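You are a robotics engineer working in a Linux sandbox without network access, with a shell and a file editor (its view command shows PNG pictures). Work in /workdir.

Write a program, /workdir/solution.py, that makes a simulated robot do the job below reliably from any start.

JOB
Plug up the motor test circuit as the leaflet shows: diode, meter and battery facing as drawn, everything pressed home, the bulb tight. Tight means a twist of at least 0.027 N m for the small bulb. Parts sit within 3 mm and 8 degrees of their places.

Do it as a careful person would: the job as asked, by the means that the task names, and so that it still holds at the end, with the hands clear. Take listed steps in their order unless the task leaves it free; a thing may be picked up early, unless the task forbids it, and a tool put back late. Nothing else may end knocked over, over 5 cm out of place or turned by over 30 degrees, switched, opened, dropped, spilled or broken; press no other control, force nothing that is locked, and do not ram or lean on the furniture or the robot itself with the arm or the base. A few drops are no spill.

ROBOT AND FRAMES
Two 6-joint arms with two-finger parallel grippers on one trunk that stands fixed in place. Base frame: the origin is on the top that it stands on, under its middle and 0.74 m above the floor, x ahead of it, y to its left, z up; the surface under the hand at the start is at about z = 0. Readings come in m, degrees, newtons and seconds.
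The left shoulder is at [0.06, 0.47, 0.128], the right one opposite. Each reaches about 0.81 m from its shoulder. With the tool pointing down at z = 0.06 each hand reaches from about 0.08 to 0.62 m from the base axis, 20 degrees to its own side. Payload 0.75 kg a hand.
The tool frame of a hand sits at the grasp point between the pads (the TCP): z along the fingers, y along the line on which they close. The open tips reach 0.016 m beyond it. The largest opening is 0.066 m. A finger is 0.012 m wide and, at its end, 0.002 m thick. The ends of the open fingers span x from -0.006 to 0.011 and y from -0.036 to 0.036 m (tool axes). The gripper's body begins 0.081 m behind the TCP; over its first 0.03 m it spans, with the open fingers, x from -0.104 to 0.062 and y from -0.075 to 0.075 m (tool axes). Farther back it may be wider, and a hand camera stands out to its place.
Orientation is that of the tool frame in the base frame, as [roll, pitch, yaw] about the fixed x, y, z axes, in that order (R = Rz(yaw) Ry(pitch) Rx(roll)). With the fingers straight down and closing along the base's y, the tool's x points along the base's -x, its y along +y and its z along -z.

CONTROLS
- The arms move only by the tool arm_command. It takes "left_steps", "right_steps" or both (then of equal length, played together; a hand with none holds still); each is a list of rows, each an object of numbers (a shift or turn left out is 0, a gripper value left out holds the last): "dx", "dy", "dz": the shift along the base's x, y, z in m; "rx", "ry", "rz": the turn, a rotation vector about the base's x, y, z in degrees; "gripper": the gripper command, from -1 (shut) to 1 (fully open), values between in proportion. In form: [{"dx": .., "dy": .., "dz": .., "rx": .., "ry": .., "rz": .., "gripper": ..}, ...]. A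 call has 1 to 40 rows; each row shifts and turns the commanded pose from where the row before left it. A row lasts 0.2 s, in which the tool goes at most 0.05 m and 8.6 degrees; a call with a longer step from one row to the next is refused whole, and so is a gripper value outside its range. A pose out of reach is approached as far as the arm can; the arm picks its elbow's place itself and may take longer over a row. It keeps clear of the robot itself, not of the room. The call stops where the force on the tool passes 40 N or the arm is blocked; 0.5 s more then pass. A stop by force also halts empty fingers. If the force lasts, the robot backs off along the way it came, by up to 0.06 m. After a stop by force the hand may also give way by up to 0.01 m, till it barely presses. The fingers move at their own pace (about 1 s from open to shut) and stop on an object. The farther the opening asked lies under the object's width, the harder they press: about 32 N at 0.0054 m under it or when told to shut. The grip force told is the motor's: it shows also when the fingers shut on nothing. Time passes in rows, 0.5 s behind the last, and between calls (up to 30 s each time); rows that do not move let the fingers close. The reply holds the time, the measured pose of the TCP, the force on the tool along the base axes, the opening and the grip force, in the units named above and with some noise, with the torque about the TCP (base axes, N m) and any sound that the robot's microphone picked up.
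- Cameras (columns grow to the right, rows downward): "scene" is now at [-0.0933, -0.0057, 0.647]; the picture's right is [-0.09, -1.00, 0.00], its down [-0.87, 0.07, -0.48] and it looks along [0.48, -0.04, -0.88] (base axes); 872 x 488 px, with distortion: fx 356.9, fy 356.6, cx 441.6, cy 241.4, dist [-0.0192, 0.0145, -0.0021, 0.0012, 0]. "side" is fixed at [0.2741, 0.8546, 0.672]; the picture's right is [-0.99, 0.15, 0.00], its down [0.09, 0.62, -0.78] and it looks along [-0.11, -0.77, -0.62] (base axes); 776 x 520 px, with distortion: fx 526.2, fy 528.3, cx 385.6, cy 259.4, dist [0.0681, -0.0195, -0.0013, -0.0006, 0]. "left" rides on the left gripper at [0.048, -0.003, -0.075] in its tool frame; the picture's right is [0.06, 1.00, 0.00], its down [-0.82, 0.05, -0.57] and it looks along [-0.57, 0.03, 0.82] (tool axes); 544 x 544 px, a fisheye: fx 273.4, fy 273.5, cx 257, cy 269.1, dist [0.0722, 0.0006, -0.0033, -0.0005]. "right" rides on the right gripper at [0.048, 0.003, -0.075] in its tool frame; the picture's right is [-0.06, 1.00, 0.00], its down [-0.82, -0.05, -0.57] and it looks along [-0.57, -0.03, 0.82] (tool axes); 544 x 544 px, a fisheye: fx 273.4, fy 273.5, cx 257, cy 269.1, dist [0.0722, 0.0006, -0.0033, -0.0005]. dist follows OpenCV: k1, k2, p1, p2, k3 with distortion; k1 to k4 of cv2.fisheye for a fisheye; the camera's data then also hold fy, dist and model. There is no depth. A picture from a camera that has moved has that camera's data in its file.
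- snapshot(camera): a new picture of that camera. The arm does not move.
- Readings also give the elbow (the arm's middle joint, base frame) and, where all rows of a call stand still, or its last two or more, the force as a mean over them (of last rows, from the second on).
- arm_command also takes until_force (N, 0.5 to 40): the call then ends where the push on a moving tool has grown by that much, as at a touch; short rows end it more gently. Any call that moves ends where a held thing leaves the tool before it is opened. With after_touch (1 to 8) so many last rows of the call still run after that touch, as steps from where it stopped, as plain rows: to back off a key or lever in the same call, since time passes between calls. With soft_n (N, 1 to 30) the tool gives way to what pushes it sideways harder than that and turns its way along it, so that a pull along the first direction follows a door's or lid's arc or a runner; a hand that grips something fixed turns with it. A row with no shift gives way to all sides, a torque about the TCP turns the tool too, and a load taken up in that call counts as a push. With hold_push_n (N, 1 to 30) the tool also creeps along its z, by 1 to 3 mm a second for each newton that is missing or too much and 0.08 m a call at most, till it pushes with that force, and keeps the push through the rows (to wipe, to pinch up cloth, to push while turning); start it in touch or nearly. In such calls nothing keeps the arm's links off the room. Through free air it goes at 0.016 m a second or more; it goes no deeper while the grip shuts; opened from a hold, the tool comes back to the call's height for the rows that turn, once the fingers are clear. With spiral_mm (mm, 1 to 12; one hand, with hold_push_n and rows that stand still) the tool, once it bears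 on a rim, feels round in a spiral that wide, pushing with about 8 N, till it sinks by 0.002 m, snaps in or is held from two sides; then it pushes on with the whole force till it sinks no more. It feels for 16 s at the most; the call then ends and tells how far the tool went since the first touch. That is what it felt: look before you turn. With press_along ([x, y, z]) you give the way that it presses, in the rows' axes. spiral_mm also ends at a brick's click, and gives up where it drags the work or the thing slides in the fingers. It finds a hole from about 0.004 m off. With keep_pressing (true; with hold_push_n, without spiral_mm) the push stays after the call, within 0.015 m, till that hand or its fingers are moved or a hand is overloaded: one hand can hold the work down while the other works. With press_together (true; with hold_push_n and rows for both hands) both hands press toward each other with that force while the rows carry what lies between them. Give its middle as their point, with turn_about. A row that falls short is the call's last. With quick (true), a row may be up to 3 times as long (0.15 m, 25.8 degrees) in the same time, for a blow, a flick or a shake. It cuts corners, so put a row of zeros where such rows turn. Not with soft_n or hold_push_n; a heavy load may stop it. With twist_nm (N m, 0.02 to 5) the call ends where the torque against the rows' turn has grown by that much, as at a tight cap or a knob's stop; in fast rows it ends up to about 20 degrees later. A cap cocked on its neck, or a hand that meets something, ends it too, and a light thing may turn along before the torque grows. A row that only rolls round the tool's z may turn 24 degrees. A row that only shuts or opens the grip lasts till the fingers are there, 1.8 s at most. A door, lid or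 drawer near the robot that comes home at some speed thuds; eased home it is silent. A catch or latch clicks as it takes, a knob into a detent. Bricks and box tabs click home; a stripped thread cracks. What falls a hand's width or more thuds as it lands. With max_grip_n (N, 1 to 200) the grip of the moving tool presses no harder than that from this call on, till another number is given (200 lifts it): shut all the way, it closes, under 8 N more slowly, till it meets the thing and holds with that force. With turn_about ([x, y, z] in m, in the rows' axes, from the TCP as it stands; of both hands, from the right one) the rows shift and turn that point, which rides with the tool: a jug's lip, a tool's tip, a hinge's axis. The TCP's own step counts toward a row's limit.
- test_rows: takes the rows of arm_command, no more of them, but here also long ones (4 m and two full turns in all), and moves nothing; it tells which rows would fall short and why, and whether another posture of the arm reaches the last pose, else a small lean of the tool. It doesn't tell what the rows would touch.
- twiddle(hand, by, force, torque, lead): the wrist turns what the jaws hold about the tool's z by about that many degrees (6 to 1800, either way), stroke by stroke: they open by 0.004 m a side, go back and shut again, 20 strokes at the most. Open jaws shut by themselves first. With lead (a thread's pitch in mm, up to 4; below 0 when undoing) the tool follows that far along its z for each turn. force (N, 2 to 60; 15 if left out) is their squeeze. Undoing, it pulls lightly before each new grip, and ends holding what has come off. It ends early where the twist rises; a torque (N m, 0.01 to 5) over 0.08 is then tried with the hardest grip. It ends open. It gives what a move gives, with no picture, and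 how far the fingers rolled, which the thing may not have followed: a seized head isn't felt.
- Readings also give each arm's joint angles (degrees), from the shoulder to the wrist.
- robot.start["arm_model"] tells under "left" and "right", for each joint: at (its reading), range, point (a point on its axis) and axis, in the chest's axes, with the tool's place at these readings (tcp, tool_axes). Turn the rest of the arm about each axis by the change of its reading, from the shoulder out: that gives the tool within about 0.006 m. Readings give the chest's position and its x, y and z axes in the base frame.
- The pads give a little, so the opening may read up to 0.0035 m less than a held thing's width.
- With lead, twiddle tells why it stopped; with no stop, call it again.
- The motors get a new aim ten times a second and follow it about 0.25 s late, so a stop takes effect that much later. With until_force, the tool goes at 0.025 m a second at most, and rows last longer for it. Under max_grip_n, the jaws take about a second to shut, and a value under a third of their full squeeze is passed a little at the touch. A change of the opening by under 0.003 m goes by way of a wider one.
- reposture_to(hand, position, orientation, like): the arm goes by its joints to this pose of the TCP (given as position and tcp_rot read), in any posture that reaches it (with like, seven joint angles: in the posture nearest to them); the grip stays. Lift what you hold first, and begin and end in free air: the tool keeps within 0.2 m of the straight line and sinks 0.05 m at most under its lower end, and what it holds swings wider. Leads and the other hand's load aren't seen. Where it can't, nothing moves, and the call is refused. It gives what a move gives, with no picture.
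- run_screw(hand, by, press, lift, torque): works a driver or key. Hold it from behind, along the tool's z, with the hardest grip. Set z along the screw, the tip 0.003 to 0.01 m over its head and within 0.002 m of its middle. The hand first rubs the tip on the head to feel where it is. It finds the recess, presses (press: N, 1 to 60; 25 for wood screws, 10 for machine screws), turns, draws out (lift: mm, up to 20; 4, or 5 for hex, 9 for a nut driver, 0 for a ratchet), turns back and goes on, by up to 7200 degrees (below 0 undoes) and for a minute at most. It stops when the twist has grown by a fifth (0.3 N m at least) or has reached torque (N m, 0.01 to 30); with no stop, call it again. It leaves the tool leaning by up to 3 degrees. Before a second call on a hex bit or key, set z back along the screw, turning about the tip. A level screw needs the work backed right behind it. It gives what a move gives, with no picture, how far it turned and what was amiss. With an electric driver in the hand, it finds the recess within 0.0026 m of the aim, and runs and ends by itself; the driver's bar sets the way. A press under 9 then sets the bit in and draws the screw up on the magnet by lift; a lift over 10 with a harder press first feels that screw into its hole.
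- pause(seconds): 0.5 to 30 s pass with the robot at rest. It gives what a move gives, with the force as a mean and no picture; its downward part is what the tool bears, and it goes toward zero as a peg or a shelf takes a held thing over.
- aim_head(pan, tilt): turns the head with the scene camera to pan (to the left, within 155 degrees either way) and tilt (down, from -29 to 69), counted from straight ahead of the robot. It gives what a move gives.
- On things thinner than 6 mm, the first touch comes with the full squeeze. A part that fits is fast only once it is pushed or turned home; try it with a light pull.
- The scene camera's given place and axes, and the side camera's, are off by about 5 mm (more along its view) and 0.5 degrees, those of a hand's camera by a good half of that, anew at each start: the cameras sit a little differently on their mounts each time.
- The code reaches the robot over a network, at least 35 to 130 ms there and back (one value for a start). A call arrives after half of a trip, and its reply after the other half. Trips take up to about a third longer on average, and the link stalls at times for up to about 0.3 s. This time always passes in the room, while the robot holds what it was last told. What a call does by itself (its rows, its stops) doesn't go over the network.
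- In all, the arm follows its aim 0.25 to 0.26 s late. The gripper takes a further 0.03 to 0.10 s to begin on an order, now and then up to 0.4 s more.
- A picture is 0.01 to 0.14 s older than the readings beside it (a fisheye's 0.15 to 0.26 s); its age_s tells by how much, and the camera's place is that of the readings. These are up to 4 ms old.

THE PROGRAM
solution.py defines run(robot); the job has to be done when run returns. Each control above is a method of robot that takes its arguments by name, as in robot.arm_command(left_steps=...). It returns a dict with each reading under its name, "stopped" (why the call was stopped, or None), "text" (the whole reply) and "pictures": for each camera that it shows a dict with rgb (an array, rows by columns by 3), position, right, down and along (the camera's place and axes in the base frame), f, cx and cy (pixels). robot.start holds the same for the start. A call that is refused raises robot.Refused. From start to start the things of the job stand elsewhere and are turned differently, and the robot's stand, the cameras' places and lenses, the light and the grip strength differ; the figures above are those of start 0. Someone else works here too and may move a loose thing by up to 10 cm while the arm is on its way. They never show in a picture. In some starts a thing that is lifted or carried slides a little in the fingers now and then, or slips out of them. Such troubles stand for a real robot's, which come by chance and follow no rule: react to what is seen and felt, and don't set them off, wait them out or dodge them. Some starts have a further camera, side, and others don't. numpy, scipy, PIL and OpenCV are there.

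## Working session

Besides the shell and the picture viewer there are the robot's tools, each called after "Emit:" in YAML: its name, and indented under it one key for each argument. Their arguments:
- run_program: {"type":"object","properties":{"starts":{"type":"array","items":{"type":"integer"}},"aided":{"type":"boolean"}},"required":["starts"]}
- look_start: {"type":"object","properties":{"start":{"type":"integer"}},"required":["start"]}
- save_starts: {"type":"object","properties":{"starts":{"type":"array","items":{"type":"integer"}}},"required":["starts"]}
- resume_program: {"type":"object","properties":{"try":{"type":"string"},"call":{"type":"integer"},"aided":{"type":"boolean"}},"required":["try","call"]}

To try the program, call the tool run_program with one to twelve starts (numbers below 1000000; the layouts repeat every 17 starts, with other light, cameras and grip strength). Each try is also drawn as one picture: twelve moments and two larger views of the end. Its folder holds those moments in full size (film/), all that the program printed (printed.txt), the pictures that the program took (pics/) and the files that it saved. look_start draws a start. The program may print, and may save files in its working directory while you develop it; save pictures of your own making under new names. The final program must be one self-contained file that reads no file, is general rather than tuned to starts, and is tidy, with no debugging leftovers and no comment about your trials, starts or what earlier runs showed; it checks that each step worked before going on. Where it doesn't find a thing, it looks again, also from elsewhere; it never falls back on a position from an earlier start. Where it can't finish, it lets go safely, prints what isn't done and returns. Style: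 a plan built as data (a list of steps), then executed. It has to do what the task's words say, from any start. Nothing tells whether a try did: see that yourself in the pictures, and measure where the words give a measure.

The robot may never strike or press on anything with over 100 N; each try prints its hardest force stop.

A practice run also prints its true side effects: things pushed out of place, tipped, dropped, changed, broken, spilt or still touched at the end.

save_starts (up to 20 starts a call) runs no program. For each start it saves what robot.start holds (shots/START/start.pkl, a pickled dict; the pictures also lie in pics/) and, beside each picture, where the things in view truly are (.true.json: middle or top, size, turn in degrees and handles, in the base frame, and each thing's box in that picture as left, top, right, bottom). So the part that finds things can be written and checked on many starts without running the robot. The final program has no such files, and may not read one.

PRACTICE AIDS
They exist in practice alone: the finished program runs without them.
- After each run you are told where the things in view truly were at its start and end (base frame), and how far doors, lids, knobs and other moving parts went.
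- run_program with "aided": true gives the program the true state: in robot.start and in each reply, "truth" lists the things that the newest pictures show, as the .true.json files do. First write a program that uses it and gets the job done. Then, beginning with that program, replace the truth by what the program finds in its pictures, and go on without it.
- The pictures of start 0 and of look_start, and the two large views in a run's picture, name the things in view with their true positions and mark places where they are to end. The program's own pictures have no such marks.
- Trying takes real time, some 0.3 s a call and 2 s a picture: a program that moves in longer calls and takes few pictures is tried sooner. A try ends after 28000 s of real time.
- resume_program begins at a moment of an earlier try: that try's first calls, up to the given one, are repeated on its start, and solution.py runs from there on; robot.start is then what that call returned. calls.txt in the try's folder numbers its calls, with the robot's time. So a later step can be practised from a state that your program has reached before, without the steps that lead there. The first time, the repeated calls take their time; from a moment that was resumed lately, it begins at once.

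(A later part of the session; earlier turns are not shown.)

```bash
cd /workdir/dev; cat src/80_job*
```

```text
# ---------------------------------------------------------------- handling

def differ(a, b, most_shift, most_turn):
    return distance(a, b) > most_shift or angle(a, b) > most_turn


class Worker:
    """Picks up parts, passes them from hand to hand and sets them in their places."""

    def __init__(self, rig, scout):
        self.rig, self.scout, self.space = rig, scout, scout.space
        self.astray, self.setbacks = None, 0

    @property
    def holder(self):
        return next((arm for arm in self.rig.arms if arm.load), None)

    def carry_out(self, step):
        """Tries a step until it has worked; the planning shies from each pose that it went wrong at."""
        for arm in self.rig.arms:
            arm.mishaps.clear()
        for self.setbacks in range(ATTEMPTS):
            try:
                step.action(self, step)
                return self.press_popped(step)
            except Setback as setback:
                print(f"{step.kind.name}: {setback}")
                arm, tool = self.space.errand
                arm.mishaps.append(tool)
                self.take_stock()
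        raise Setback(f"the {step.kind.name} could not be dealt with")

    def take_stock(self):
        """Notes a part that has slipped out of the fingers."""
        arm = self.holder
        if arm and arm.opening < 0.5 * arm.grasp.width:
            self.astray, arm.load = (arm.load.kind, arm.tool[:3, 3]), None

    @contextmanager
    def reaching(self, arm):
        """Takes the hand back to where it is now if anything goes wrong, with open fingers unless it has a load."""
        tool, opening = arm.tool, arm.opening
        try:
            yield
        except Setback:
            self.take_stock()
            if not arm.load:
                self.rig.spread(arm, max(opening, arm.opening + 6 * MM))
            self.rig.glide(arm, tool)
            raise

    def sight_board(self, arm, slack):
        """A view by this hand, put right by the landmarks in it; and the pose that turns bench poses into the arm's own."""
        view = self.rig.look(arm, slack)
        if view.eye[2] < 0.25:
            view, _, _ = registered(view, (3 * MM, 1.5 * MM), 2 * WOBBLE)
        return view, arm.tool @ arm.eye @ inverse(view.camera)

    # ------------------------------------------------------------ taking

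    def fetch(self, step, ends):
        """Picks up a part for the step; gives the rest of its route."""
        near = step.seats[0, :3, 3]
        if self.astray:
            (kind, near), self.astray = self.astray, None
            self.scout.find(kind, len(self.space.lying(kind)) + 1, near)
        self.scout.find(step.kind, 1, None)
        parts = sorted(self.space.lying(step.kind), key=lambda part: np.linalg.norm(part.core - near))
        if not parts:
            raise Setback("it is not to be found")
        for part in parts:
            _, route = cheapest_route(part.kind, self.rig.arms, self.starts(part), ends, self.space.skyline())
            if route and (route[0].cost < 4 or self.setbacks % 3 != 1):
                self.pick(part, route[0])
                return route[1:]
        self.make_room(parts[0])
        raise Setback("there was no good way to its place from where it lay")

    def starts(self, part, *without):
        return bench_holds(self.rig.arms, grasps_of(part.kind), [part.place], self.space.obstacles([part, *without]))

    def easy_start(self, part, *without):
        return next((hold for hold in self.starts(part, *without)[:1] if hold.cost < 4), None)

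    def make_room(self, wanted):
        """Carries the part, or else a neighbour that is in the way, to an easier spot; or draws the part out of its corner."""
        neighbours = [part for part in self.space.loose if np.linalg.norm(part.core - wanted.core) < 0.07]
        neighbours.sort(key=lambda part: np.linalg.norm(part.core - wanted.core))
        touches = bench_holds(self.rig.arms, touches_of(wanted), [wanted.place], self.space.obstacles([wanted]))
        for part in neighbours:
            hold = (not touches or self.setbacks >= 3 or self.easy_start(wanted, part)) and self.easy_start(part)
            if hold:
                self.pick(part, hold)
                self.measure_load(hold.arm, self.rig.look(hold.arm, 0.15 * MM))
                return self.lay_down(hold.arm, part.place @ inverse(hold.arm.load.place))
        self.space.loose.remove(wanted)
        self.astray = wanted.kind, wanted.core
        if touches:
            self.draw_out(wanted, touches[0].arm, touches[0].tool)

    def draw_out(self, part, arm, tool):
        """Slides a part toward free room with the fingertips resting on it."""
        move = self.space.way_out(arm, part, tool)
        self.space.travel(arm, shift(45 * MM * Z) @ tool)
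        self.rig.spread(arm, 0)
        with self.reaching(arm):
            self.rig.approach(arm, shift(5 * MM * Z) @ tool, -Z, within=2 * MM)
            self.rig.wipe(arm, move)
        self.astray = part.kind, part.core + move
        self.rig.glide(arm, shift(55 * MM * Z) @ arm.tool)

    def pick(self, part, hold):
        arm, rig = hold.arm, self.rig
        rig.spread(arm, hold.opening)
        self.space.travel(arm, hold.tool @ shift(-45 * MM * Z))
        self.space.loose.remove(part)
        self.astray = part.kind, part.core
        view = rig.look(arm, 0.2 * MM)
        view.blockers.append(self.space.obstacles().beside(part.core))
        firm = firmness(np.eye(4), (3, 3, 0.7), (1, 1, 3))
        fit = refit(part.kind, [view], part.place, firm)
        if not believable(fit, -70) or differ(fit.place, part.place, 4 * MM, 8 * DEG):
            self.scout.letdowns.append(part.core)
            raise Setback("it is not where it was")
        for earlier in part.views:
            earlier.slack = 1.2 * MM
        fit = refit(part.kind, [*part.views, view], part.place, firm)
        part.place = hold.place = fit.place
        part.sureness = facing_lead(part.kind, [*part.views, view], fit, firm)
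        with self.reaching(arm):
            rig.approach(arm, hold.tool, hold.tool[:3, 2])
            self.shut_on(arm, hold.grasp, part)
        self.astray = None
        rig.glide(arm, shift(45 * MM * Z) @ arm.tool, 10 * MM)

    def shut_on(self, arm, grasp, part):
        """Shuts the fingers on a part whose pose is known, and takes it as the load if it is between them."""
        self.rig.shut(arm, part.kind.squeeze)
        if not grasp.width - part.kind.give < arm.opening < grasp.width + 2.5 * MM:
            raise Setback("the fingers missed it")
        place = inverse(arm.tool) @ part.place
        across = place[:3, :3] @ grasp.tool[:3, 1]
        contact = apply(place, grasp.contact)
        place = shift(contact * [1, 0, 1]) @ pose(turn(np.cross(across, Y))) @ shift(-contact) @ place
        arm.load = Part(part.kind, place, sureness=part.sureness, anchor=place)
        arm.grasp = replace(grasp, width=arm.opening + MM)

    def measure_load(self, arm, view):
        """Measures how the part lies in the hand, which side is up and which way it faces; tells whether it is made out."""
        load, tool = arm.load, view.camera @ inverse(arm.eye)
        firm = firmness(tool, (1.5, 1, 1.5), (1.5, 0.7, 1.5))
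        fit = refit(load.kind, [view], tool @ load.anchor, firm)
        slid = search_slid(load.kind, view, tool, tool @ load.anchor)
        if slid.merit > fit.merit + 60 + 2 * np.linalg.norm(apply(slid.place - fit.place, load.kind.core)) / MM:
            fit, load.anchor = slid, inverse(tool) @ slid.place
        others = [refit(load.kind, [view], fit.place @ overturn, firm) for overturn in load.kind.overturns]
        other = max([fit, *others], key=lambda fit: fit.score)
        if other.score > fit.score + 22:
            fit, load.anchor, load.sureness = other, inverse(tool) @ other.place, 0
        if load.kind.symmetry == 1:
            other = refit(load.kind, [view], fit.place @ HALF_TURN, firm)
            load.sureness += fit.score - other.score
            if load.sureness < 0:
                fit, load.anchor, load.sureness = other, inverse(tool) @ other.place, -load.sureness
        made_out = believable(fit, -45) and abs(arm.opening - arm.grasp.width) < load.kind.give
        if made_out:
            load.place = inverse(tool) @ fit.place
        return made_out

    def lay_down(self, arm, attitude=DOWN):
        """Lays what the hand holds on a free spot, with the tool leaning as in the given pose."""
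        self.take_stock()
        if arm.load:
            tool, floor = self.space.free_spot(arm, attitude)
            self.space.travel(arm, tool)
            drop = apply(arm.tool @ arm.load.place, arm.load.kind.body.corners)[:, 2].min() - floor
            self.rig.glide(arm, shift((12 * MM - min(drop, 80 * MM)) * Z) @ arm.tool)
            self.rig.bear_down(arm, 2)
            self.astray = arm.load.kind, arm.tool[:3, 3]
            self.let_go(arm, arm.opening + 12 * MM)

    def let_go(self, arm, opening, back=55 * MM):
        arm.load = None
        self.rig.spread(arm, opening)
        self.rig.glide(arm, arm.tool @ shift(-back * Z))

    # ------------------------------------------------------------ carrying

    def set_in(self, step):
        """Sees to it that a part sits in the step's place and, if it is one that snaps in, that it is home."""
        if self.holder and (self.setbacks % 4 == 0 or self.holder.load.kind is not step.kind):
            self.lay_down(self.holder)
        if not self.seated_for(step):
            self.bring(step)
        if step.kind in SHOULDERS and not self.seated_for(step).home:
            self.press_home(step)

    def bring(self, step):
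        """Fetches a part, takes it along its route and sets it in place; plans anew whenever it has slid."""
        ends = bench_holds(self.rig.arms, grasps_of(step.kind), step.seats, self.space.obstacles())
        route = None if self.holder else self.fetch(step, ends)
        for _ in range(12):
            arm = self.holder
            view, bias = self.sight_board(arm, 0.15 * MM)
            if not self.measure_load(arm, view):
                self.lay_down(arm)
                raise Setback("it is not in the hand as it was")
            if not route or differ(inverse(arm.load.place), arm.grasp.tool, 3 * MM, 6 * DEG):
                route = self.route_onward(arm, step, ends)
            lift = step.stroke + 22 * MM if len(route) == 1 else 0
            tool = shift(lift * Z) @ route[0].place @ inverse(arm.load.place)
            if differ(arm.tool, tool, 20 * MM, 8 * DEG):
                self.space.travel(arm, tool)
            elif len(route) > 1:
                self.pass_over(arm, route.pop(0), view)
            else:
                return self.insert(step, route[0], bias)
        raise Setback("it does not stay put in the fingers")

    def route_onward(self, arm, step, ends):
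        """The cheapest route for the part as it now lies in the hand; lays it down if there is none."""
        tool = inverse(arm.load.place)
        arm.grasp = Grasp(tool, arm.grasp.width, apply(tool @ inverse(arm.grasp.tool), arm.grasp.contact))
        start = Hold(arm, arm.grasp, arm.tool @ arm.load.place)
        _, route = cheapest_route(step.kind, self.rig.arms, [start], self.direct_holds(arm, step) + ends, self.space.skyline())
        if not route:
            self.lay_down(arm)
            raise Setback("no way to its place from this grasp")
        return route[1:]

    def direct_holds(self, arm, step):
        """The holds that set the load in place as the arm has it; at a cost, those in which the fingers land a little early."""
        holds = []
        for leeway, cost in ((0, 0), (0.4 * step.stroke, 2.5)):
            for hold in bench_holds([arm], [arm.grasp], step.seats, self.space.obstacles().at(shift(-leeway * Z))):
                holds.append(replace(hold, cost=hold.cost + cost + 0.1 * np.abs(arm.joints_for(hold.tool) - arm.q).max()))
        return sorted(holds, key=lambda hold: hold.cost)

    def pass_over(self, giver, hold, own):
        """Hands the part over, with the view of it that the giver has just taken."""
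        taker, rig, load = hold.arm, self.rig, giver.load
        standoff = max(55 * MM, 30 * MM - apply(inverse(hold.grasp.tool), load.kind.body.corners)[:, 2].min())
        rig.spread(taker, hold.opening)
        self.space.travel(taker, giver.tool @ load.place @ hold.grasp.tool @ shift(-standoff * Z))
        own.slack = 2 * MM
        with self.reaching(taker):
            for stages, within in (((25 * MM,), 4 * MM), ((10 * MM, 3 * MM, 0), MM)):
                place = self.sight_offer(giver, own, rig.look(taker, 0.2 * MM))
                goal = place @ hold.grasp.tool
                rig.approach(taker, goal, goal[:3, 2], stages, within)
            self.shut_on(taker, hold.grasp, Part(load.kind, place, sureness=load.sureness))
        self.let_go(giver, giver.grasp.width + 2 * PASS_GAPE, 70 * MM)

    def sight_offer(self, giver, own, view):
        """The pose of the giver's load by its own view and the taker's, which may show that it faces the other way."""
        load, tool = giver.load, own.camera @ inverse(giver.eye)
        halves = [np.eye(4), HALF_TURN][:1 + (load.kind.symmetry == 1)]
        fits = [search_offered(load.kind, own, view, tool, tool @ load.place @ half) for half in halves]
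        fit, half = max(zip(fits, halves), key=lambda pair: pair[0].score)
        if not believable(refit(load.kind, [view], fit.place, firmness(tool, [0.3] * 3, [0.3] * 3)), -70):
            raise Setback("the other hand's camera does not see it")
        load.sureness += fits[0].score - fits[-1].score
        place = fit.place @ half
        if angle(place, tool @ load.place) > 8 * DEG:
            load.anchor = pose(tool[:3, :3].T @ place[:3, :3], load.core) @ shift(-load.kind.core)
            raise Setback("it has turned in the fingers")
        return place

    # ------------------------------------------------------------ setting in place

    def insert(self, step, hold, bias):
        """Feels the held part into its place, lets it go and checks it."""
        arm, rig, snaps = hold.arm, self.rig, self.rig.snaps
        load, seat = arm.load, bias @ hold.place
        with self.reaching(arm):
            rig.approach(arm, shift((step.stroke + 2 * MM) * Z) @ seat @ inverse(load.place), -Z)
            in_vain = rig.feel_in(arm, step.push, 0.55 * step.stroke, step.seek * min(1 + self.setbacks / 6, 1.5))
            if rig.snaps <= snaps:
                self.measure_load(arm, rig.look(arm, 0.15 * MM))
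                off = inverse(seat) @ arm.tool @ load.place
                sunk = -4 * MM < off[2, 3] < max(step.stroke / 2, 3.5 * MM) and not (in_vain and step.kind in SHOULDERS)
                if not sunk or np.hypot(*off[:2, 3]) > 8 * MM or off[2, 2] < np.cos(18 * DEG):
                    raise Setback("it did not go in")
        part = Part(step.kind, hold.place, sureness=load.sureness)
        self.astray = part.kind, part.core
        self.let_go(arm, hold.opening)
        part.home = rig.snaps > snaps
        self.check_seat(part, self.sight_board(arm, 0.3 * MM)[0])

    def check_seat(self, part, view):
        """Notes the part as seated if this view, or else two more, show it in its place and facing the right way."""
        if part in self.space.seated:
            self.space.seated.remove(part)
        self.astray = part.kind, part.core
        kind, firm = part.kind, firmness(part.place, (1, 1, 3), (3, 3, 3))
        starts = part.place @ about(Z, np.arange(0, 120, 15 if kind is PROPELLER else 120) * DEG)
        for views in (lambda: [view], lambda: self.scout.close_views(part.core)):
            views = views()
            fit = max((refit(kind, views, start, firm) for start in starts), key=lambda fit: fit.merit)
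            in_place = believable(fit, -60) and distance(fit.place, part.place) < 7 * MM and fit.place[2, 2] > np.cos(14 * DEG)
            if (in_place or part.home) and facing_lead(kind, views, fit, firm) + min(part.sureness, 20) >= 0:
                self.space.seated.append(part)
                self.astray = None
                return
        raise Setback("it does not sit in its place")

    def seated_for(self, step):
        return next((part for part in self.space.seated
                     if part.kind is step.kind and distance(part.place, step.seats[0]) < 8 * MM), None)

    def press(self, part, push):
        """Presses a seated part down with the fingertips; gives the arm that did it."""
        rig = self.rig
        holds = bench_holds(rig.arms, presses_of(part.kind), [part.place], self.space.obstacles([part]))
        if not holds:
            raise Setback("it cannot be pressed")
        arm, tool, snaps = holds[0].arm, holds[0].tool, rig.snaps
        self.space.travel(arm, shift(45 * MM * Z) @ tool)
        rig.spread(arm, holds[0].grasp.width)
        _, bias = self.sight_board(arm, 0.3 * MM)
        with self.reaching(arm):
            rig.approach(arm, shift(7 * MM * Z) @ bias @ tool, -Z, within=2 * MM)
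            rig.bear_down(arm, push)
        part.home |= rig.snaps > snaps
        rig.glide(arm, shift(55 * MM * Z) @ arm.tool)
        return arm

    def press_home(self, step):
        """Presses the step's part, harder and harder while it has not snapped home; if it will not, it is set in anew."""
        part = self.seated_for(step)
        if not part:
            raise Setback("it is not in its place")
        for push in (22, 27, 30):
            arm = self.press(part, push)
            if part.home:
                return
        if self.setbacks < ATTEMPTS // 2:
            self.space.seated.remove(part)
            self.astray = part.kind, part.core
            raise Setback("it does not snap home")
        self.check_seat(part, self.sight_board(arm, 0.3 * MM)[0])
        print(f"{part.kind.name}: it sits in its place, but was not heard to snap home")

    def press_popped(self, step):
        """Presses the parts that were home, the nearest first, for as long as one of them has popped out."""
        home = sorted((part for part in self.space.seated if part.home), key=lambda part: distance(part.place, step.seats[0]))
        for part in home:
            if self.rig.snaps < len(home):
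                with suppress(Setback):
                    self.press(part, 22)
        self.rig.snaps = len(home)

    # ------------------------------------------------------------ screwing

    def stroke(self, step, part, sense):
        """Grips a seated bulb from above and turns it as far as the wrist goes; tells how far, and if it held out."""
        rig, width = self.rig, np.ptp(part.kind.body.corners[:, 0])
        tool = shift(step.seats[0, :3, 3] + (TIP[2] + 2 * MM) * Z) @ DOWN
        arm = min(rig.arms, key=lambda arm: arm.strain(tool))
        tool = arm.tool_at(np.r_[arm.joints_for(tool)[:5], -sense * arm.side * FULL_ROLL])
        self.space.travel(arm, shift(40 * MM * Z) @ tool)
        rig.spread(arm, width + 13 * MM)
        view, bias = self.sight_board(arm, 0.3 * MM)
        self.check_seat(part, view)
        with self.reaching(arm):
            rig.approach(arm, bias @ tool, -Z, (22 * MM, 10 * MM, 3 * MM, 0), 3.5 * MM)
            rig.shut(arm, part.kind.squeeze)
            turned, stopped = rig.wind(arm, sense, step.twist if sense > 0 else 3 * step.twist)
        held = abs(arm.opening - width) < 3.5 * MM
        self.let_go(arm, width + 13 * MM, 40 * MM)
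        return turned, stopped and held

    def screw_tight(self, step):
        """Turns the bulb until the twist has stopped one stroke, and at once the next; undoes an early jam."""
        if not self.seated_for(step):
            self.set_in(next(earlier for earlier in PLAN if earlier.kind is step.kind))
        part, total, stopped_before = self.seated_for(step), 0, False
        for _ in range(8):
            turned, stopped = self.stroke(step, part, 1)
            total += turned
            if stopped and stopped_before and turned < 60 * DEG:
                if total < 400 * DEG and not self.setbacks:
                    self.stroke(step, part, -1)
                    raise Setback("it jammed before it was in")
                return
            stopped_before = stopped
        raise Setback("it does not get tight")
```

```bash
cd /workdir/dev; cat src/60_space* src/70_grasp*
```

```text
# ---------------------------------------------------------------- getting about

# No loose part reaches above this level; the hands travel over it.
CLUTTER = Body(box(3000, 3000, -100, 66))
DOWN = about(Y, np.pi)


@dataclass(eq=False)
class Part:
    """A part and its pose: on the bench or, while it is held, in the tool's frame.

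    With it go the views that it was measured in, the log odds that it does not face the other way,
    its pose in the hand when it was last known to move there, and whether it has snapped home.
    """
    kind: Kind
    place: np.ndarray
    views: list = field(default_factory=list)
    sureness: float = 0.0
    anchor: np.ndarray = None
    home: bool = False

    @property
    def core(self):
        return apply(self.place, self.kind.core)

    @property
    def solid(self):
        return self.kind.body.at(self.place)


def parking(arm):
    return arm.base @ shift([0.27, -0.5 * arm.side, 0.28]) @ DOWN


class Space:
    """What stands on the bench, and ways for the arms that keep clear of it."""

    def __init__(self, rig, stand):
        self.rig = rig
        self.furniture = joined([BACKDROP, STANDS.at(stand)])
        self.loose, self.seated, self.errand = [], [], None
        self.dice = np.random.default_rng(0)

    def obstacles(self, without=()):
        return joined([FIXTURE, self.furniture, *[p.solid for p in self.loose + self.seated if p not in without]])

    def taken(self):
        """The room that is known to be taken up by something other than the bench."""
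        return joined([self.furniture, *[part.solid for part in self.loose + self.seated]])

    def ground(self):
        return joined([FIXTURE, *[part.solid for part in self.seated]])

    def lying(self, kind):
        return [part for part in self.loose if part.kind is kind]

    def skyline(self):
        return joined([CLUTTER, self.furniture, *[part.solid for part in self.seated]])

    def raised(self, arm, q):
        """These joint angles, or those that lift the hand straight up out of the clutter."""
        lift = CLUTTER.corners[:, 2].max() + 22 * MM - arm.cloud(q)[:, 2].min()
        return arm.joints_for(shift(lift * Z) @ arm.tool_at(q)) if lift > 5 * MM else q

    def way(self, arm, goal):
        """Joint angles through which the arm gets to the goal, or None."""
        other = self.rig.other(arm)
        hazards = ((self.skyline(), 15 * MM), (other.solid(other.q), 45 * MM))
        last = arm.joints_for(goal)
        start, end = self.raised(arm, arm.q), self.raised(arm, last)

        def pinch(corners):
            """By how much a way lacks the berth due to the hazards; less is due near its ends."""
            cloud = arm.cloud(np.vstack([np.linspace(a, b, 14) for a, b in zip(corners, corners[1:])]))
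            gone = np.r_[0, np.cumsum(np.linalg.norm(np.diff(cloud, axis=0), axis=-1).max(1))]
            lack = 0
            for solid, berth in hazards:
                gaps = np.array([solid.near(points.mean(0), 0.55).gaps(points).min() for points in cloud])
                ends = np.minimum(gaps[0] + 0.1 * gone, gaps[-1] + 0.1 * (gone[-1] - gone))
                lack = max(lack, np.max(np.minimum(berth, ends - 2 * MM) - gaps) * 15 * MM / berth)
            return lack

        detours = self.dice.normal(size=(60, 6)) * np.linspace(0.05, 0.6, 60)[:, None] * [1, 0.6, 0.6, 1, 0.6, 1]
        middles = [[]] + [[arm.joints_for(shift(lift * Z) @ arm.tool_at(q)) for q in (start, end)] for lift in (0.04, 0.09)]
        least, best = 7 * MM, None
        for middle in middles + [[q] for q in np.clip((start + end) / 2 + detours, LOWEST, HIGHEST)]:
            if least > 0 and all(np.all((q >= LOWEST) & (q <= HIGHEST)) for q in middle):
                lack = pinch([start, *middle, end])
                if lack < least:
                    least, best = lack, [arm.q, start, *middle, end, last]
        return best and [b for a, b in zip(best, best[1:]) if b is not a]

    def travel(self, arm, goal):
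        other, self.errand = self.rig.other(arm), (arm, goal)
        if not other.load and min(arm.side * (other.tool - tool)[1, 3] for tool in (arm.tool, goal)) < 0.3:
            self.park(other)
        corners = self.way(arm, goal)
        if not corners:
            raise Setback(f"no free way for the {arm.hand} arm")
        self.rig.follow(arm, corners)

    def park(self, arm):
        corners = self.way(arm, parking(arm)) if distance(arm.tool, parking(arm)) > 0.05 else None
        if corners:
            self.rig.follow(arm, corners)

    def viewpoints(self, arm, point):
        """Two tool poses, soon reached, from which the hand's camera sees the point from different sides."""
        leans = [np.eye(4), *about(X, [-0.3, 0.3]), *about(Y, [-0.5, -0.3, 0.25, 0.45])]
        tools = shift(point) @ products(about(Z, np.arange(12) * 30 * DEG), DOWN, leans, shift([-0.005, 0, -0.075]))
        lowest = apply(tools, finger_cloud(WIDEST)[::8])[..., 2].min(1)
        tools = shift(np.maximum(0.086 - lowest, 0)[:, None] * Z) @ tools
        obstacles = joined([self.furniture, *[part.solid for part in self.seated]])
        q = arm.joints_for(tools)
        eyes = (tools @ arm.eye)[:, :3, 3]
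        hidden = [joined([FIXTURE, obstacles]).hits(eye, point[None], 4 * MM).min() < 0.85 for eye in eyes]
        costs = arm.strain(tools) + 2.0 * np.array(hidden) + 1.5 * (1 - unit(eyes - point)[:, 2])
        costs[obstacles.gaps(apply(tools, hand_cloud(WIDEST)[::4])).min(1) < 18 * MM] = np.inf
        apart = np.arccos(np.clip(unit(eyes - point) @ unit(eyes - point).T, -1, 1))
        total = (costs + 0.15 * np.abs(q - arm.q).max(1))[:, None] + costs + 0.3 * np.abs(q[:, None] - q).max(2) \
            + 6 * np.maximum(36 * DEG - apart, 0)
        i, j = np.unravel_index(total.argmin(), total.shape)
        return total[i, j], [tools[i], tools[j]]

    def awkwardness(self, arm, tools):
        return arm.strain(tools) + tightness(self.furniture.gaps(apply(tools, PALM.cloud[::9])).min(1), 10 * MM, 30 * MM)

    def free_spot(self, arm, attitude):
        """A pose with this lean of the tool, over a level and empty spot that both arms get at, and the spot's height."""
        grid, obstacles = level_grid(-0.05 * X, 0.2, 0.5, 5 * MM), self.obstacles()
        free = [np.array([obstacles.gaps(row + z * MM * Z) > 0 for row in grid]) for z in (6, 16, 26)]
        on_mat = np.array([FIXTURE.gaps(row + 6 * MM * Z) < 0 for row in grid])
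        room = np.max([cv2.distanceTransform(np.uint8(floor & free[1] & free[2]), cv2.DIST_L2, 5) * 5 * MM
                       for floor in (free[0], on_mat)], 0)
        grid[..., 2] = 12 * MM * on_mat
        room, spots = np.minimum(room[4:-4:3, 4:-4:3], 55 * MM).ravel(), grid[4:-4:3, 4:-4:3].reshape(-1, 3)
        yaws, options = about(Z, np.arange(8) * 45 * DEG), []
        for i in np.flatnonzero(room >= room.max() - 20 * MM):
            grips = products(shift(spots[i] + 0.02 * Z), yaws, DOWN, about(Y, [-0.5, 0, 0.5]))
            tools = products(shift(spots[i] + 0.1 * Z), yaws, pose(attitude[:3, :3]))
            costs = arm.strain(tools) + self.awkwardness(arm, shift(-0.08 * Z) @ tools)
            cost = costs.min() + sum(np.minimum(self.awkwardness(a, grips), 4).mean() for a in self.rig.arms) - room[i] / (10 * MM)
            options.append((cost, tools[costs.argmin()], spots[i, 2]))
        return min(options, key=lambda option: option[0])[1:]

    def way_out(self, arm, part, tool):
        """The level shift by which a part, drawn along by the tool in this pose, gains most room."""
        moves = about(Z, np.arange(16) * 22.5 * DEG)[:, :3, 0] * 35 * MM
        points, walls = apply(part.place, part.kind.body.cloud[::3]), self.obstacles([part]).beside(part.core)
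        gaps = [np.minimum(walls.gaps(points + share * moves[:, None]).min(1), 25 * MM) for share in (0.3, 0.6, 1)]
        return moves[np.argmin(np.minimum(self.awkwardness(arm, shift(moves) @ tool), 9) - np.mean(gaps, 0) / (4 * MM))]


# ---------------------------------------------------------------- grasps and routes

PAD = lattice(np.arange(-8, 18.1, 1.0), [0], np.arange(-10, 15.6, 1.5)) * MM
PAD_DEPTH = -np.max((PAD + 0.2 * MM * Y) @ FINGERS[1].normals[:6].T - FINGERS[1].levels[:6], 1, initial=-1,
                    where=np.abs(FINGERS[1].normals[:6, 1]) < 0.5)
PAD, PAD_DEPTH = PAD[PAD_DEPTH > 0], PAD_DEPTH[PAD_DEPTH > 0]
PASS_COST = 2.0
PASS_GAPE = 5 * MM
LEAST_SPLAY = 55 * DEG


@dataclass(eq=False)
class Grasp:
    """The tool's pose in the part's frame, the width held, the middle of the contact and a cost."""
    tool: np.ndarray
    width: float
    contact: np.ndarray
    cost: float = 0.0


@dataclass(eq=False)
class Hold:
    """An arm's grasp on a part in a given pose, and how far each finger opens from the part there."""
    arm: Arm
    grasp: Grasp
    place: np.ndarray
    gape: float = PASS_GAPE
    cost: float = 0.0

    @property
    def tool(self):
        return self.place @ self.grasp.tool

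    @property
    def worth(self):
        return self.cost + self.grasp.cost

    @property
    def opening(self):
        return min(self.grasp.width + 2 * self.gape, WIDEST)


def piece_grasps(kind, piece, closing):
    """The grasps that close on one piece of a part along one direction."""
    solid = Body(piece)
    width = np.ptp(solid.corners @ closing)
    sideways = np.sum(np.abs(solid.normals @ closing) > 0.99) and np.ptp(solid.corners[:, 0]) > 20 * MM
    offsets = lattice([-5, 0, 5] if sideways else [-4, 0, 4], [0], [-7.5, -5, -2.5, 0, 3]) * MM - (TIP - 6 * MM * Z)
    facing = pose(axes_from(-Z if abs(closing[2]) < 0.5 else Y, closing), solid.middle)
    tools = products(facing, about(Y, np.arange(24) * 15 * DEG), about(Z, [0, np.pi]), shift(offsets))
    touching = np.maximum(*[solid.gaps(apply(tools, PAD + side * (width / 2 - 0.2 * MM) * Y)) for side in (-1, 1)]) < 0
    others = [Body(other).cloud[::3] for other in kind.body.pieces if other is not piece and np.ptp(other.rings[..., 2]) > MM]
    gaps = np.ones(len(tools))
    for opening in (width, width + 2 * PASS_GAPE) if others else ():
        gaps = np.minimum(gaps, finger_solid(opening).gaps(apply(inverse(tools), np.vstack(others))).min(1))
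    grasps = []
    for tool, touches, gap in zip(tools, touching, gaps):
        if touches.any() and PAD_DEPTH[touches].max() > 3 * MM and gap > 1.4 * MM:
            middle = PAD[touches].mean(0)
            spread = np.linalg.norm(PAD[touches] - middle, axis=1).mean()
            cost = 2 * max(1 - PAD_DEPTH[touches].max() / (7 * MM), 0) + max(1 - spread / (5.5 * MM), 0) \
                + np.linalg.norm(apply(tool, middle) - kind.core) / (30 * MM) + 0.5 * max(1 - gap / (4 * MM), 0)
            grasps.append(Grasp(tool, width, apply(tool, middle), cost + 0.5 * abs(closing[2])))
    return grasps


def propeller_grasps():
    """Grasps from above, with one finger on the tip of a blade and the other in the notch between the other two."""
    tip, notch = 34.4 * MM, 15 * MM
    grasps = []
    for bearing, depth, lean in itertools.product((0, 120, 240), (-1.5, 1.4), (0, -15, 15, -30, 30)):
        middle = about(Z, bearing * DEG) @ shift([(tip - notch) / 2, 0, depth * MM])
        tools = products(middle, about(Z, [np.pi / 2, -np.pi / 2]), DOWN, about(Y, lean * DEG), shift(-TIP))
        grasps += [Grasp(tool, tip + notch, middle[:3, 3] + (3.75 - depth) * MM * Z, (depth > 0) + abs(lean) / 30) for tool in tools]
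    return grasps


def presses_of(kind):
    """The poses of the tool, given as grasps, in which both fingertips bear on the part's shoulders."""
    span, height = np.multiply(SHOULDERS[kind], MM)
    tools = products(shift(height * Z), about(Z, [np.pi / 2, -np.pi / 2]), DOWN, about(Y, np.arange(-2, 3) * 12 * DEG), shift(-TIP))
    return [Grasp(tool, span, height * Z) for tool in tools]


def touches_of(part):
    """The poses of the tool, given as grasps, in which the shut fingertips rest on a part as it lies."""
    top = part.core + (1 - part.solid.hits(part.core + Z, part.core[None]).min()) * Z
    leans = [*about(Y, np.arange(-2, 3) * 15 * DEG), *about(X, np.array([-42, -30, 30, 42]) * DEG)]
    tools = products(shift(top), about(Z, np.arange(12) * 30 * DEG), DOWN, leans, shift(-TIP))
    return [Grasp(inverse(part.place) @ tool, 0, part.kind.core) for tool in tools]


@cache
def grasps_of(kind):
    if kind is PROPELLER:
        return propeller_grasps()
    closings = [X, Y, Z] if kind.symmetry else list(about(Z, np.arange(6) * 30 * DEG)[:, :3, 0])
    stout = [piece for piece in kind.body.pieces if np.ptp(piece.rings, axis=(0, 1)).min() > 8 * MM]
    return [grasp for piece in stout for closing in closings for grasp in piece_grasps(kind, piece, closing)]


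def tightness(gaps, least, ample):
    """A cost that is nil for ample gaps, grows as they narrow and is infinite under the least."""
    return np.where(gaps < least, np.inf, 2.5 * np.clip((ample - gaps) / (ample - least), 0, 1) ** 2)


def bench_holds(arms, grasps, places, obstacles, most_lean=50 * DEG):
    """The holds, cheapest first, with which a part can be taken from or left at one of the places."""
    obstacles = obstacles.near(places[0][:3, 3], 0.25)
    close = obstacles.near(places[0][:3, 3], 0.1)
    gapes = np.array([0, 2.5, 4, 6.5]) * MM
    holds, known = [], {}

    def room(tool, width):
        """How tight it is for the hand in this pose, and how far its fingers can gape."""
        cost = tightness(obstacles.gaps(apply(tool, PALM.cloud[::3])).min(), 5 * MM, 20 * MM)
        if np.isinf(cost) or close.gaps(apply(tool, FINGERS[1].corners + width / 2 * Y)).min() < 0:
            return np.inf, 0
        gaps = np.minimum.accumulate([close.gaps(apply(tool, finger_cloud(width + 2 * gape))).min() for gape in gapes])
        costs = tightness(gaps[1:], 1.2 * MM, 5 * MM) + [1.0, 0.3, 0]
        return cost + costs.min(), gapes[1 + costs.argmin()]

    for place in places:
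        tools = place @ np.array([grasp.tool for grasp in grasps])
        upright = np.flatnonzero(-tools[:, 2, 2] > np.cos(most_lean))
        tools = tools[upright]
        strains = [np.max([arm.strain(t) for t in (tools, shift(0.04 * Z) @ tools, tools @ shift(-0.045 * Z))], 0) for arm in arms]
        for i in np.flatnonzero(np.isfinite(strains).any(0)):
            grasp, tool = grasps[upright[i]], tools[i]
            key = tuple(np.round(np.r_[tool[:3].ravel(), grasp.width], 4))
            cost, gape = known[key] = known.get(key) or room(tool, grasp.width)
            cost += 1.2 * (np.arccos(min(-tool[2, 2], 1)) / (45 * DEG)) ** 2
            holds += [Hold(arm, grasp, place, gape, cost + strain[i]) for arm, strain in zip(arms, strains)]
    return sorted((hold for hold in holds if np.isfinite(hold.cost)), key=lambda hold: hold.worth)


def passing_costs(grasp, others):
    """How tight it is for a hand with this grasp and a hand with each of the others on the same part."""
    relative = inverse(grasp.tool) @ np.array([other.tool for other in others])
    widths = np.array([other.width for other in others])
    gaps = np.where(relative[:, 2, 2] < np.cos(LEAST_SPLAY), 1.0, -1.0)
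    for width in set(widths):
        for extra, points in ((0, 9), (2 * PASS_GAPE, 2), (0, 2)):
            these = (widths == width) & (gaps > 2 * MM)
            for own, other, matrices in ((grasp.width, width, relative[these]), (width, grasp.width, inverse(relative[these]))):
                cloud = np.vstack([finger_cloud(other + extra)[::points], PALM.cloud[::3 * points]])
                found = hand_solid(own + extra).gaps(apply(matrices, cloud))
                found[:, -len(PALM.cloud[::3 * points]):] -= 4 * MM
                gaps[these] = np.minimum(gaps[these], found.min(1, initial=1))
    return tightness(gaps, 2 * MM, 7 * MM)


MEETINGS = products(shift(lattice([-0.06, -0.01], [0], [0.19, 0.25])), about(Z, np.arange(-2, 3) * 18 * DEG),
                    about(X, np.arange(-2, 3) * 18 * DEG), about(Y, np.arange(24) * 15 * DEG))


def meeting(giver, held, taker, taken, skyline):
    """The cost and the part's pose of the best place for passing it from one grasp to the other."""
    left, right = (held, taken) if giver.hand == "left" else (taken, held)
    across = right.tool[:3, 2] - left.tool[:3, 2]
    frame = pose(axes_from(across, left.tool[:3, 2] + 0.01 * left.tool[:3, 0]), held.contact) @ about(X, np.pi / 2)
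    places = MEETINGS @ inverse(frame)
    costs = np.zeros(len(places))
    for arm, grasp in ((giver, held), (taker, taken)):
        tools = places @ grasp.tool
        costs += np.maximum(arm.strain(tools), arm.strain(tools @ shift(-0.07 * Z)))
        costs += 0.25 * (1 + tools[:, 2, 2]) + 0.04 * np.abs(arm.joints_for(tools)[:, 3:]).sum(1)
    for i in np.argsort(costs)[:40]:
        tools = [places[i] @ grasp.tool @ shift(-back * Z) for grasp in (held, taken) for back in (0, 0.07)]
        if np.isfinite(costs[i]) and skyline.gaps(apply(np.array(tools), hand_cloud(WIDEST)[::4])).min() > 15 * MM:
            return costs[i], places[i]
    return np.inf, None


def varied(holds, count):
    """The cheapest of the holds, with those that are much like a cheaper one set back."""
    ups = np.array([hold.grasp.tool[2, :3] for hold in holds[:1500]])
    widths = np.array([hold.grasp.width for hold in holds[:1500]])
    alike_ones = np.tril((ups @ ups.T > np.cos(10 * DEG)) & (np.abs(widths[:, None] - widths) < MM), -1).sum(1)
    return [holds[i] for i in np.argsort([hold.worth for hold in holds[:1500]] + 0.5 * np.sqrt(alike_ones))[:count]]


def single_passes(firsts, lasts):
    """Chains with one pass, each given as its cost, its start, the grasps taken over and its end."""
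    lasts = list({hold.grasp: hold for hold in lasts[::-1]}.values())[::-1]
    for a in varied(firsts, 24):
        facing = [b for b in lasts if a.grasp.tool[:3, 2] @ b.grasp.tool[:3, 2] < np.cos(LEAST_SPLAY)][:150]
        if facing:
            costs = passing_costs(a.grasp, [b.grasp for b in facing]) + [b.worth for b in facing]
            yield from ((a.worth + PASS_COST + costs[i], a, [facing[i].grasp], facing[i]) for i in np.argsort(costs)[:2])


def double_passes(kind, firsts, lasts):
    """Chains in which the other hand holds the part while the first takes a new grasp."""
    middles = sorted(grasps_of(kind), key=lambda grasp: grasp.cost)[:700]
    firsts, lasts = varied(firsts, 6), varied(lasts, 6)
    tight = {hold: passing_costs(hold.grasp, middles) for hold in firsts + lasts}
    for a, b in itertools.product(firsts, lasts):
        costs = tight[a] + tight[b] + [grasp.cost for grasp in middles]
        yield a.worth + b.worth + 2 * PASS_COST + costs.min(), a, [middles[costs.argmin()], b.grasp], b


def cheapest_route(kind, arms, starts, ends, skyline):
    """Holds that take a part from one of the starts to one of the ends, passing it twice at the most.

    The first is the start and the last the end; those between are where the other hand takes over.
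    """
    finishes = {(hold.arm, hold.grasp): hold for hold in ends[::-1]}
    routes = [(a.worth + finishes[a.arm, a.grasp].cost, [a, finishes[a.arm, a.grasp]])
              for a in starts if (a.arm, a.grasp) in finishes] + [(np.inf, None)]
    for passes in (1, 2):
        chains, best = [], min(cost for cost, _ in routes)
        for arm in arms:
            firsts = [a for a in starts if a.arm is arm]
            lasts = [b for b in ends if (b.arm is arm) == (passes == 2)]
            if firsts and lasts and firsts[0].worth + lasts[0].worth + passes * (PASS_COST + 0.5) < best:
                chains += single_passes(firsts, lasts) if passes == 1 else double_passes(kind, firsts, lasts)
        for cost, start, grasps, end in sorted((c for c in chains if c[0] < best), key=lambda chain: chain[0])[:14]:
            route = [start]
            for grasp in grasps:
                giver = route[-1].arm
                taker = arms[giver is arms[0]]
                more, place = meeting(giver, route[-1].grasp, taker, grasp, skyline)
                route.append(Hold(taker, grasp, place))
                cost += more
            if np.isfinite(cost):
                routes.append((cost, route + [end]))
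    return min(routes, key=lambda route: route[0])
```

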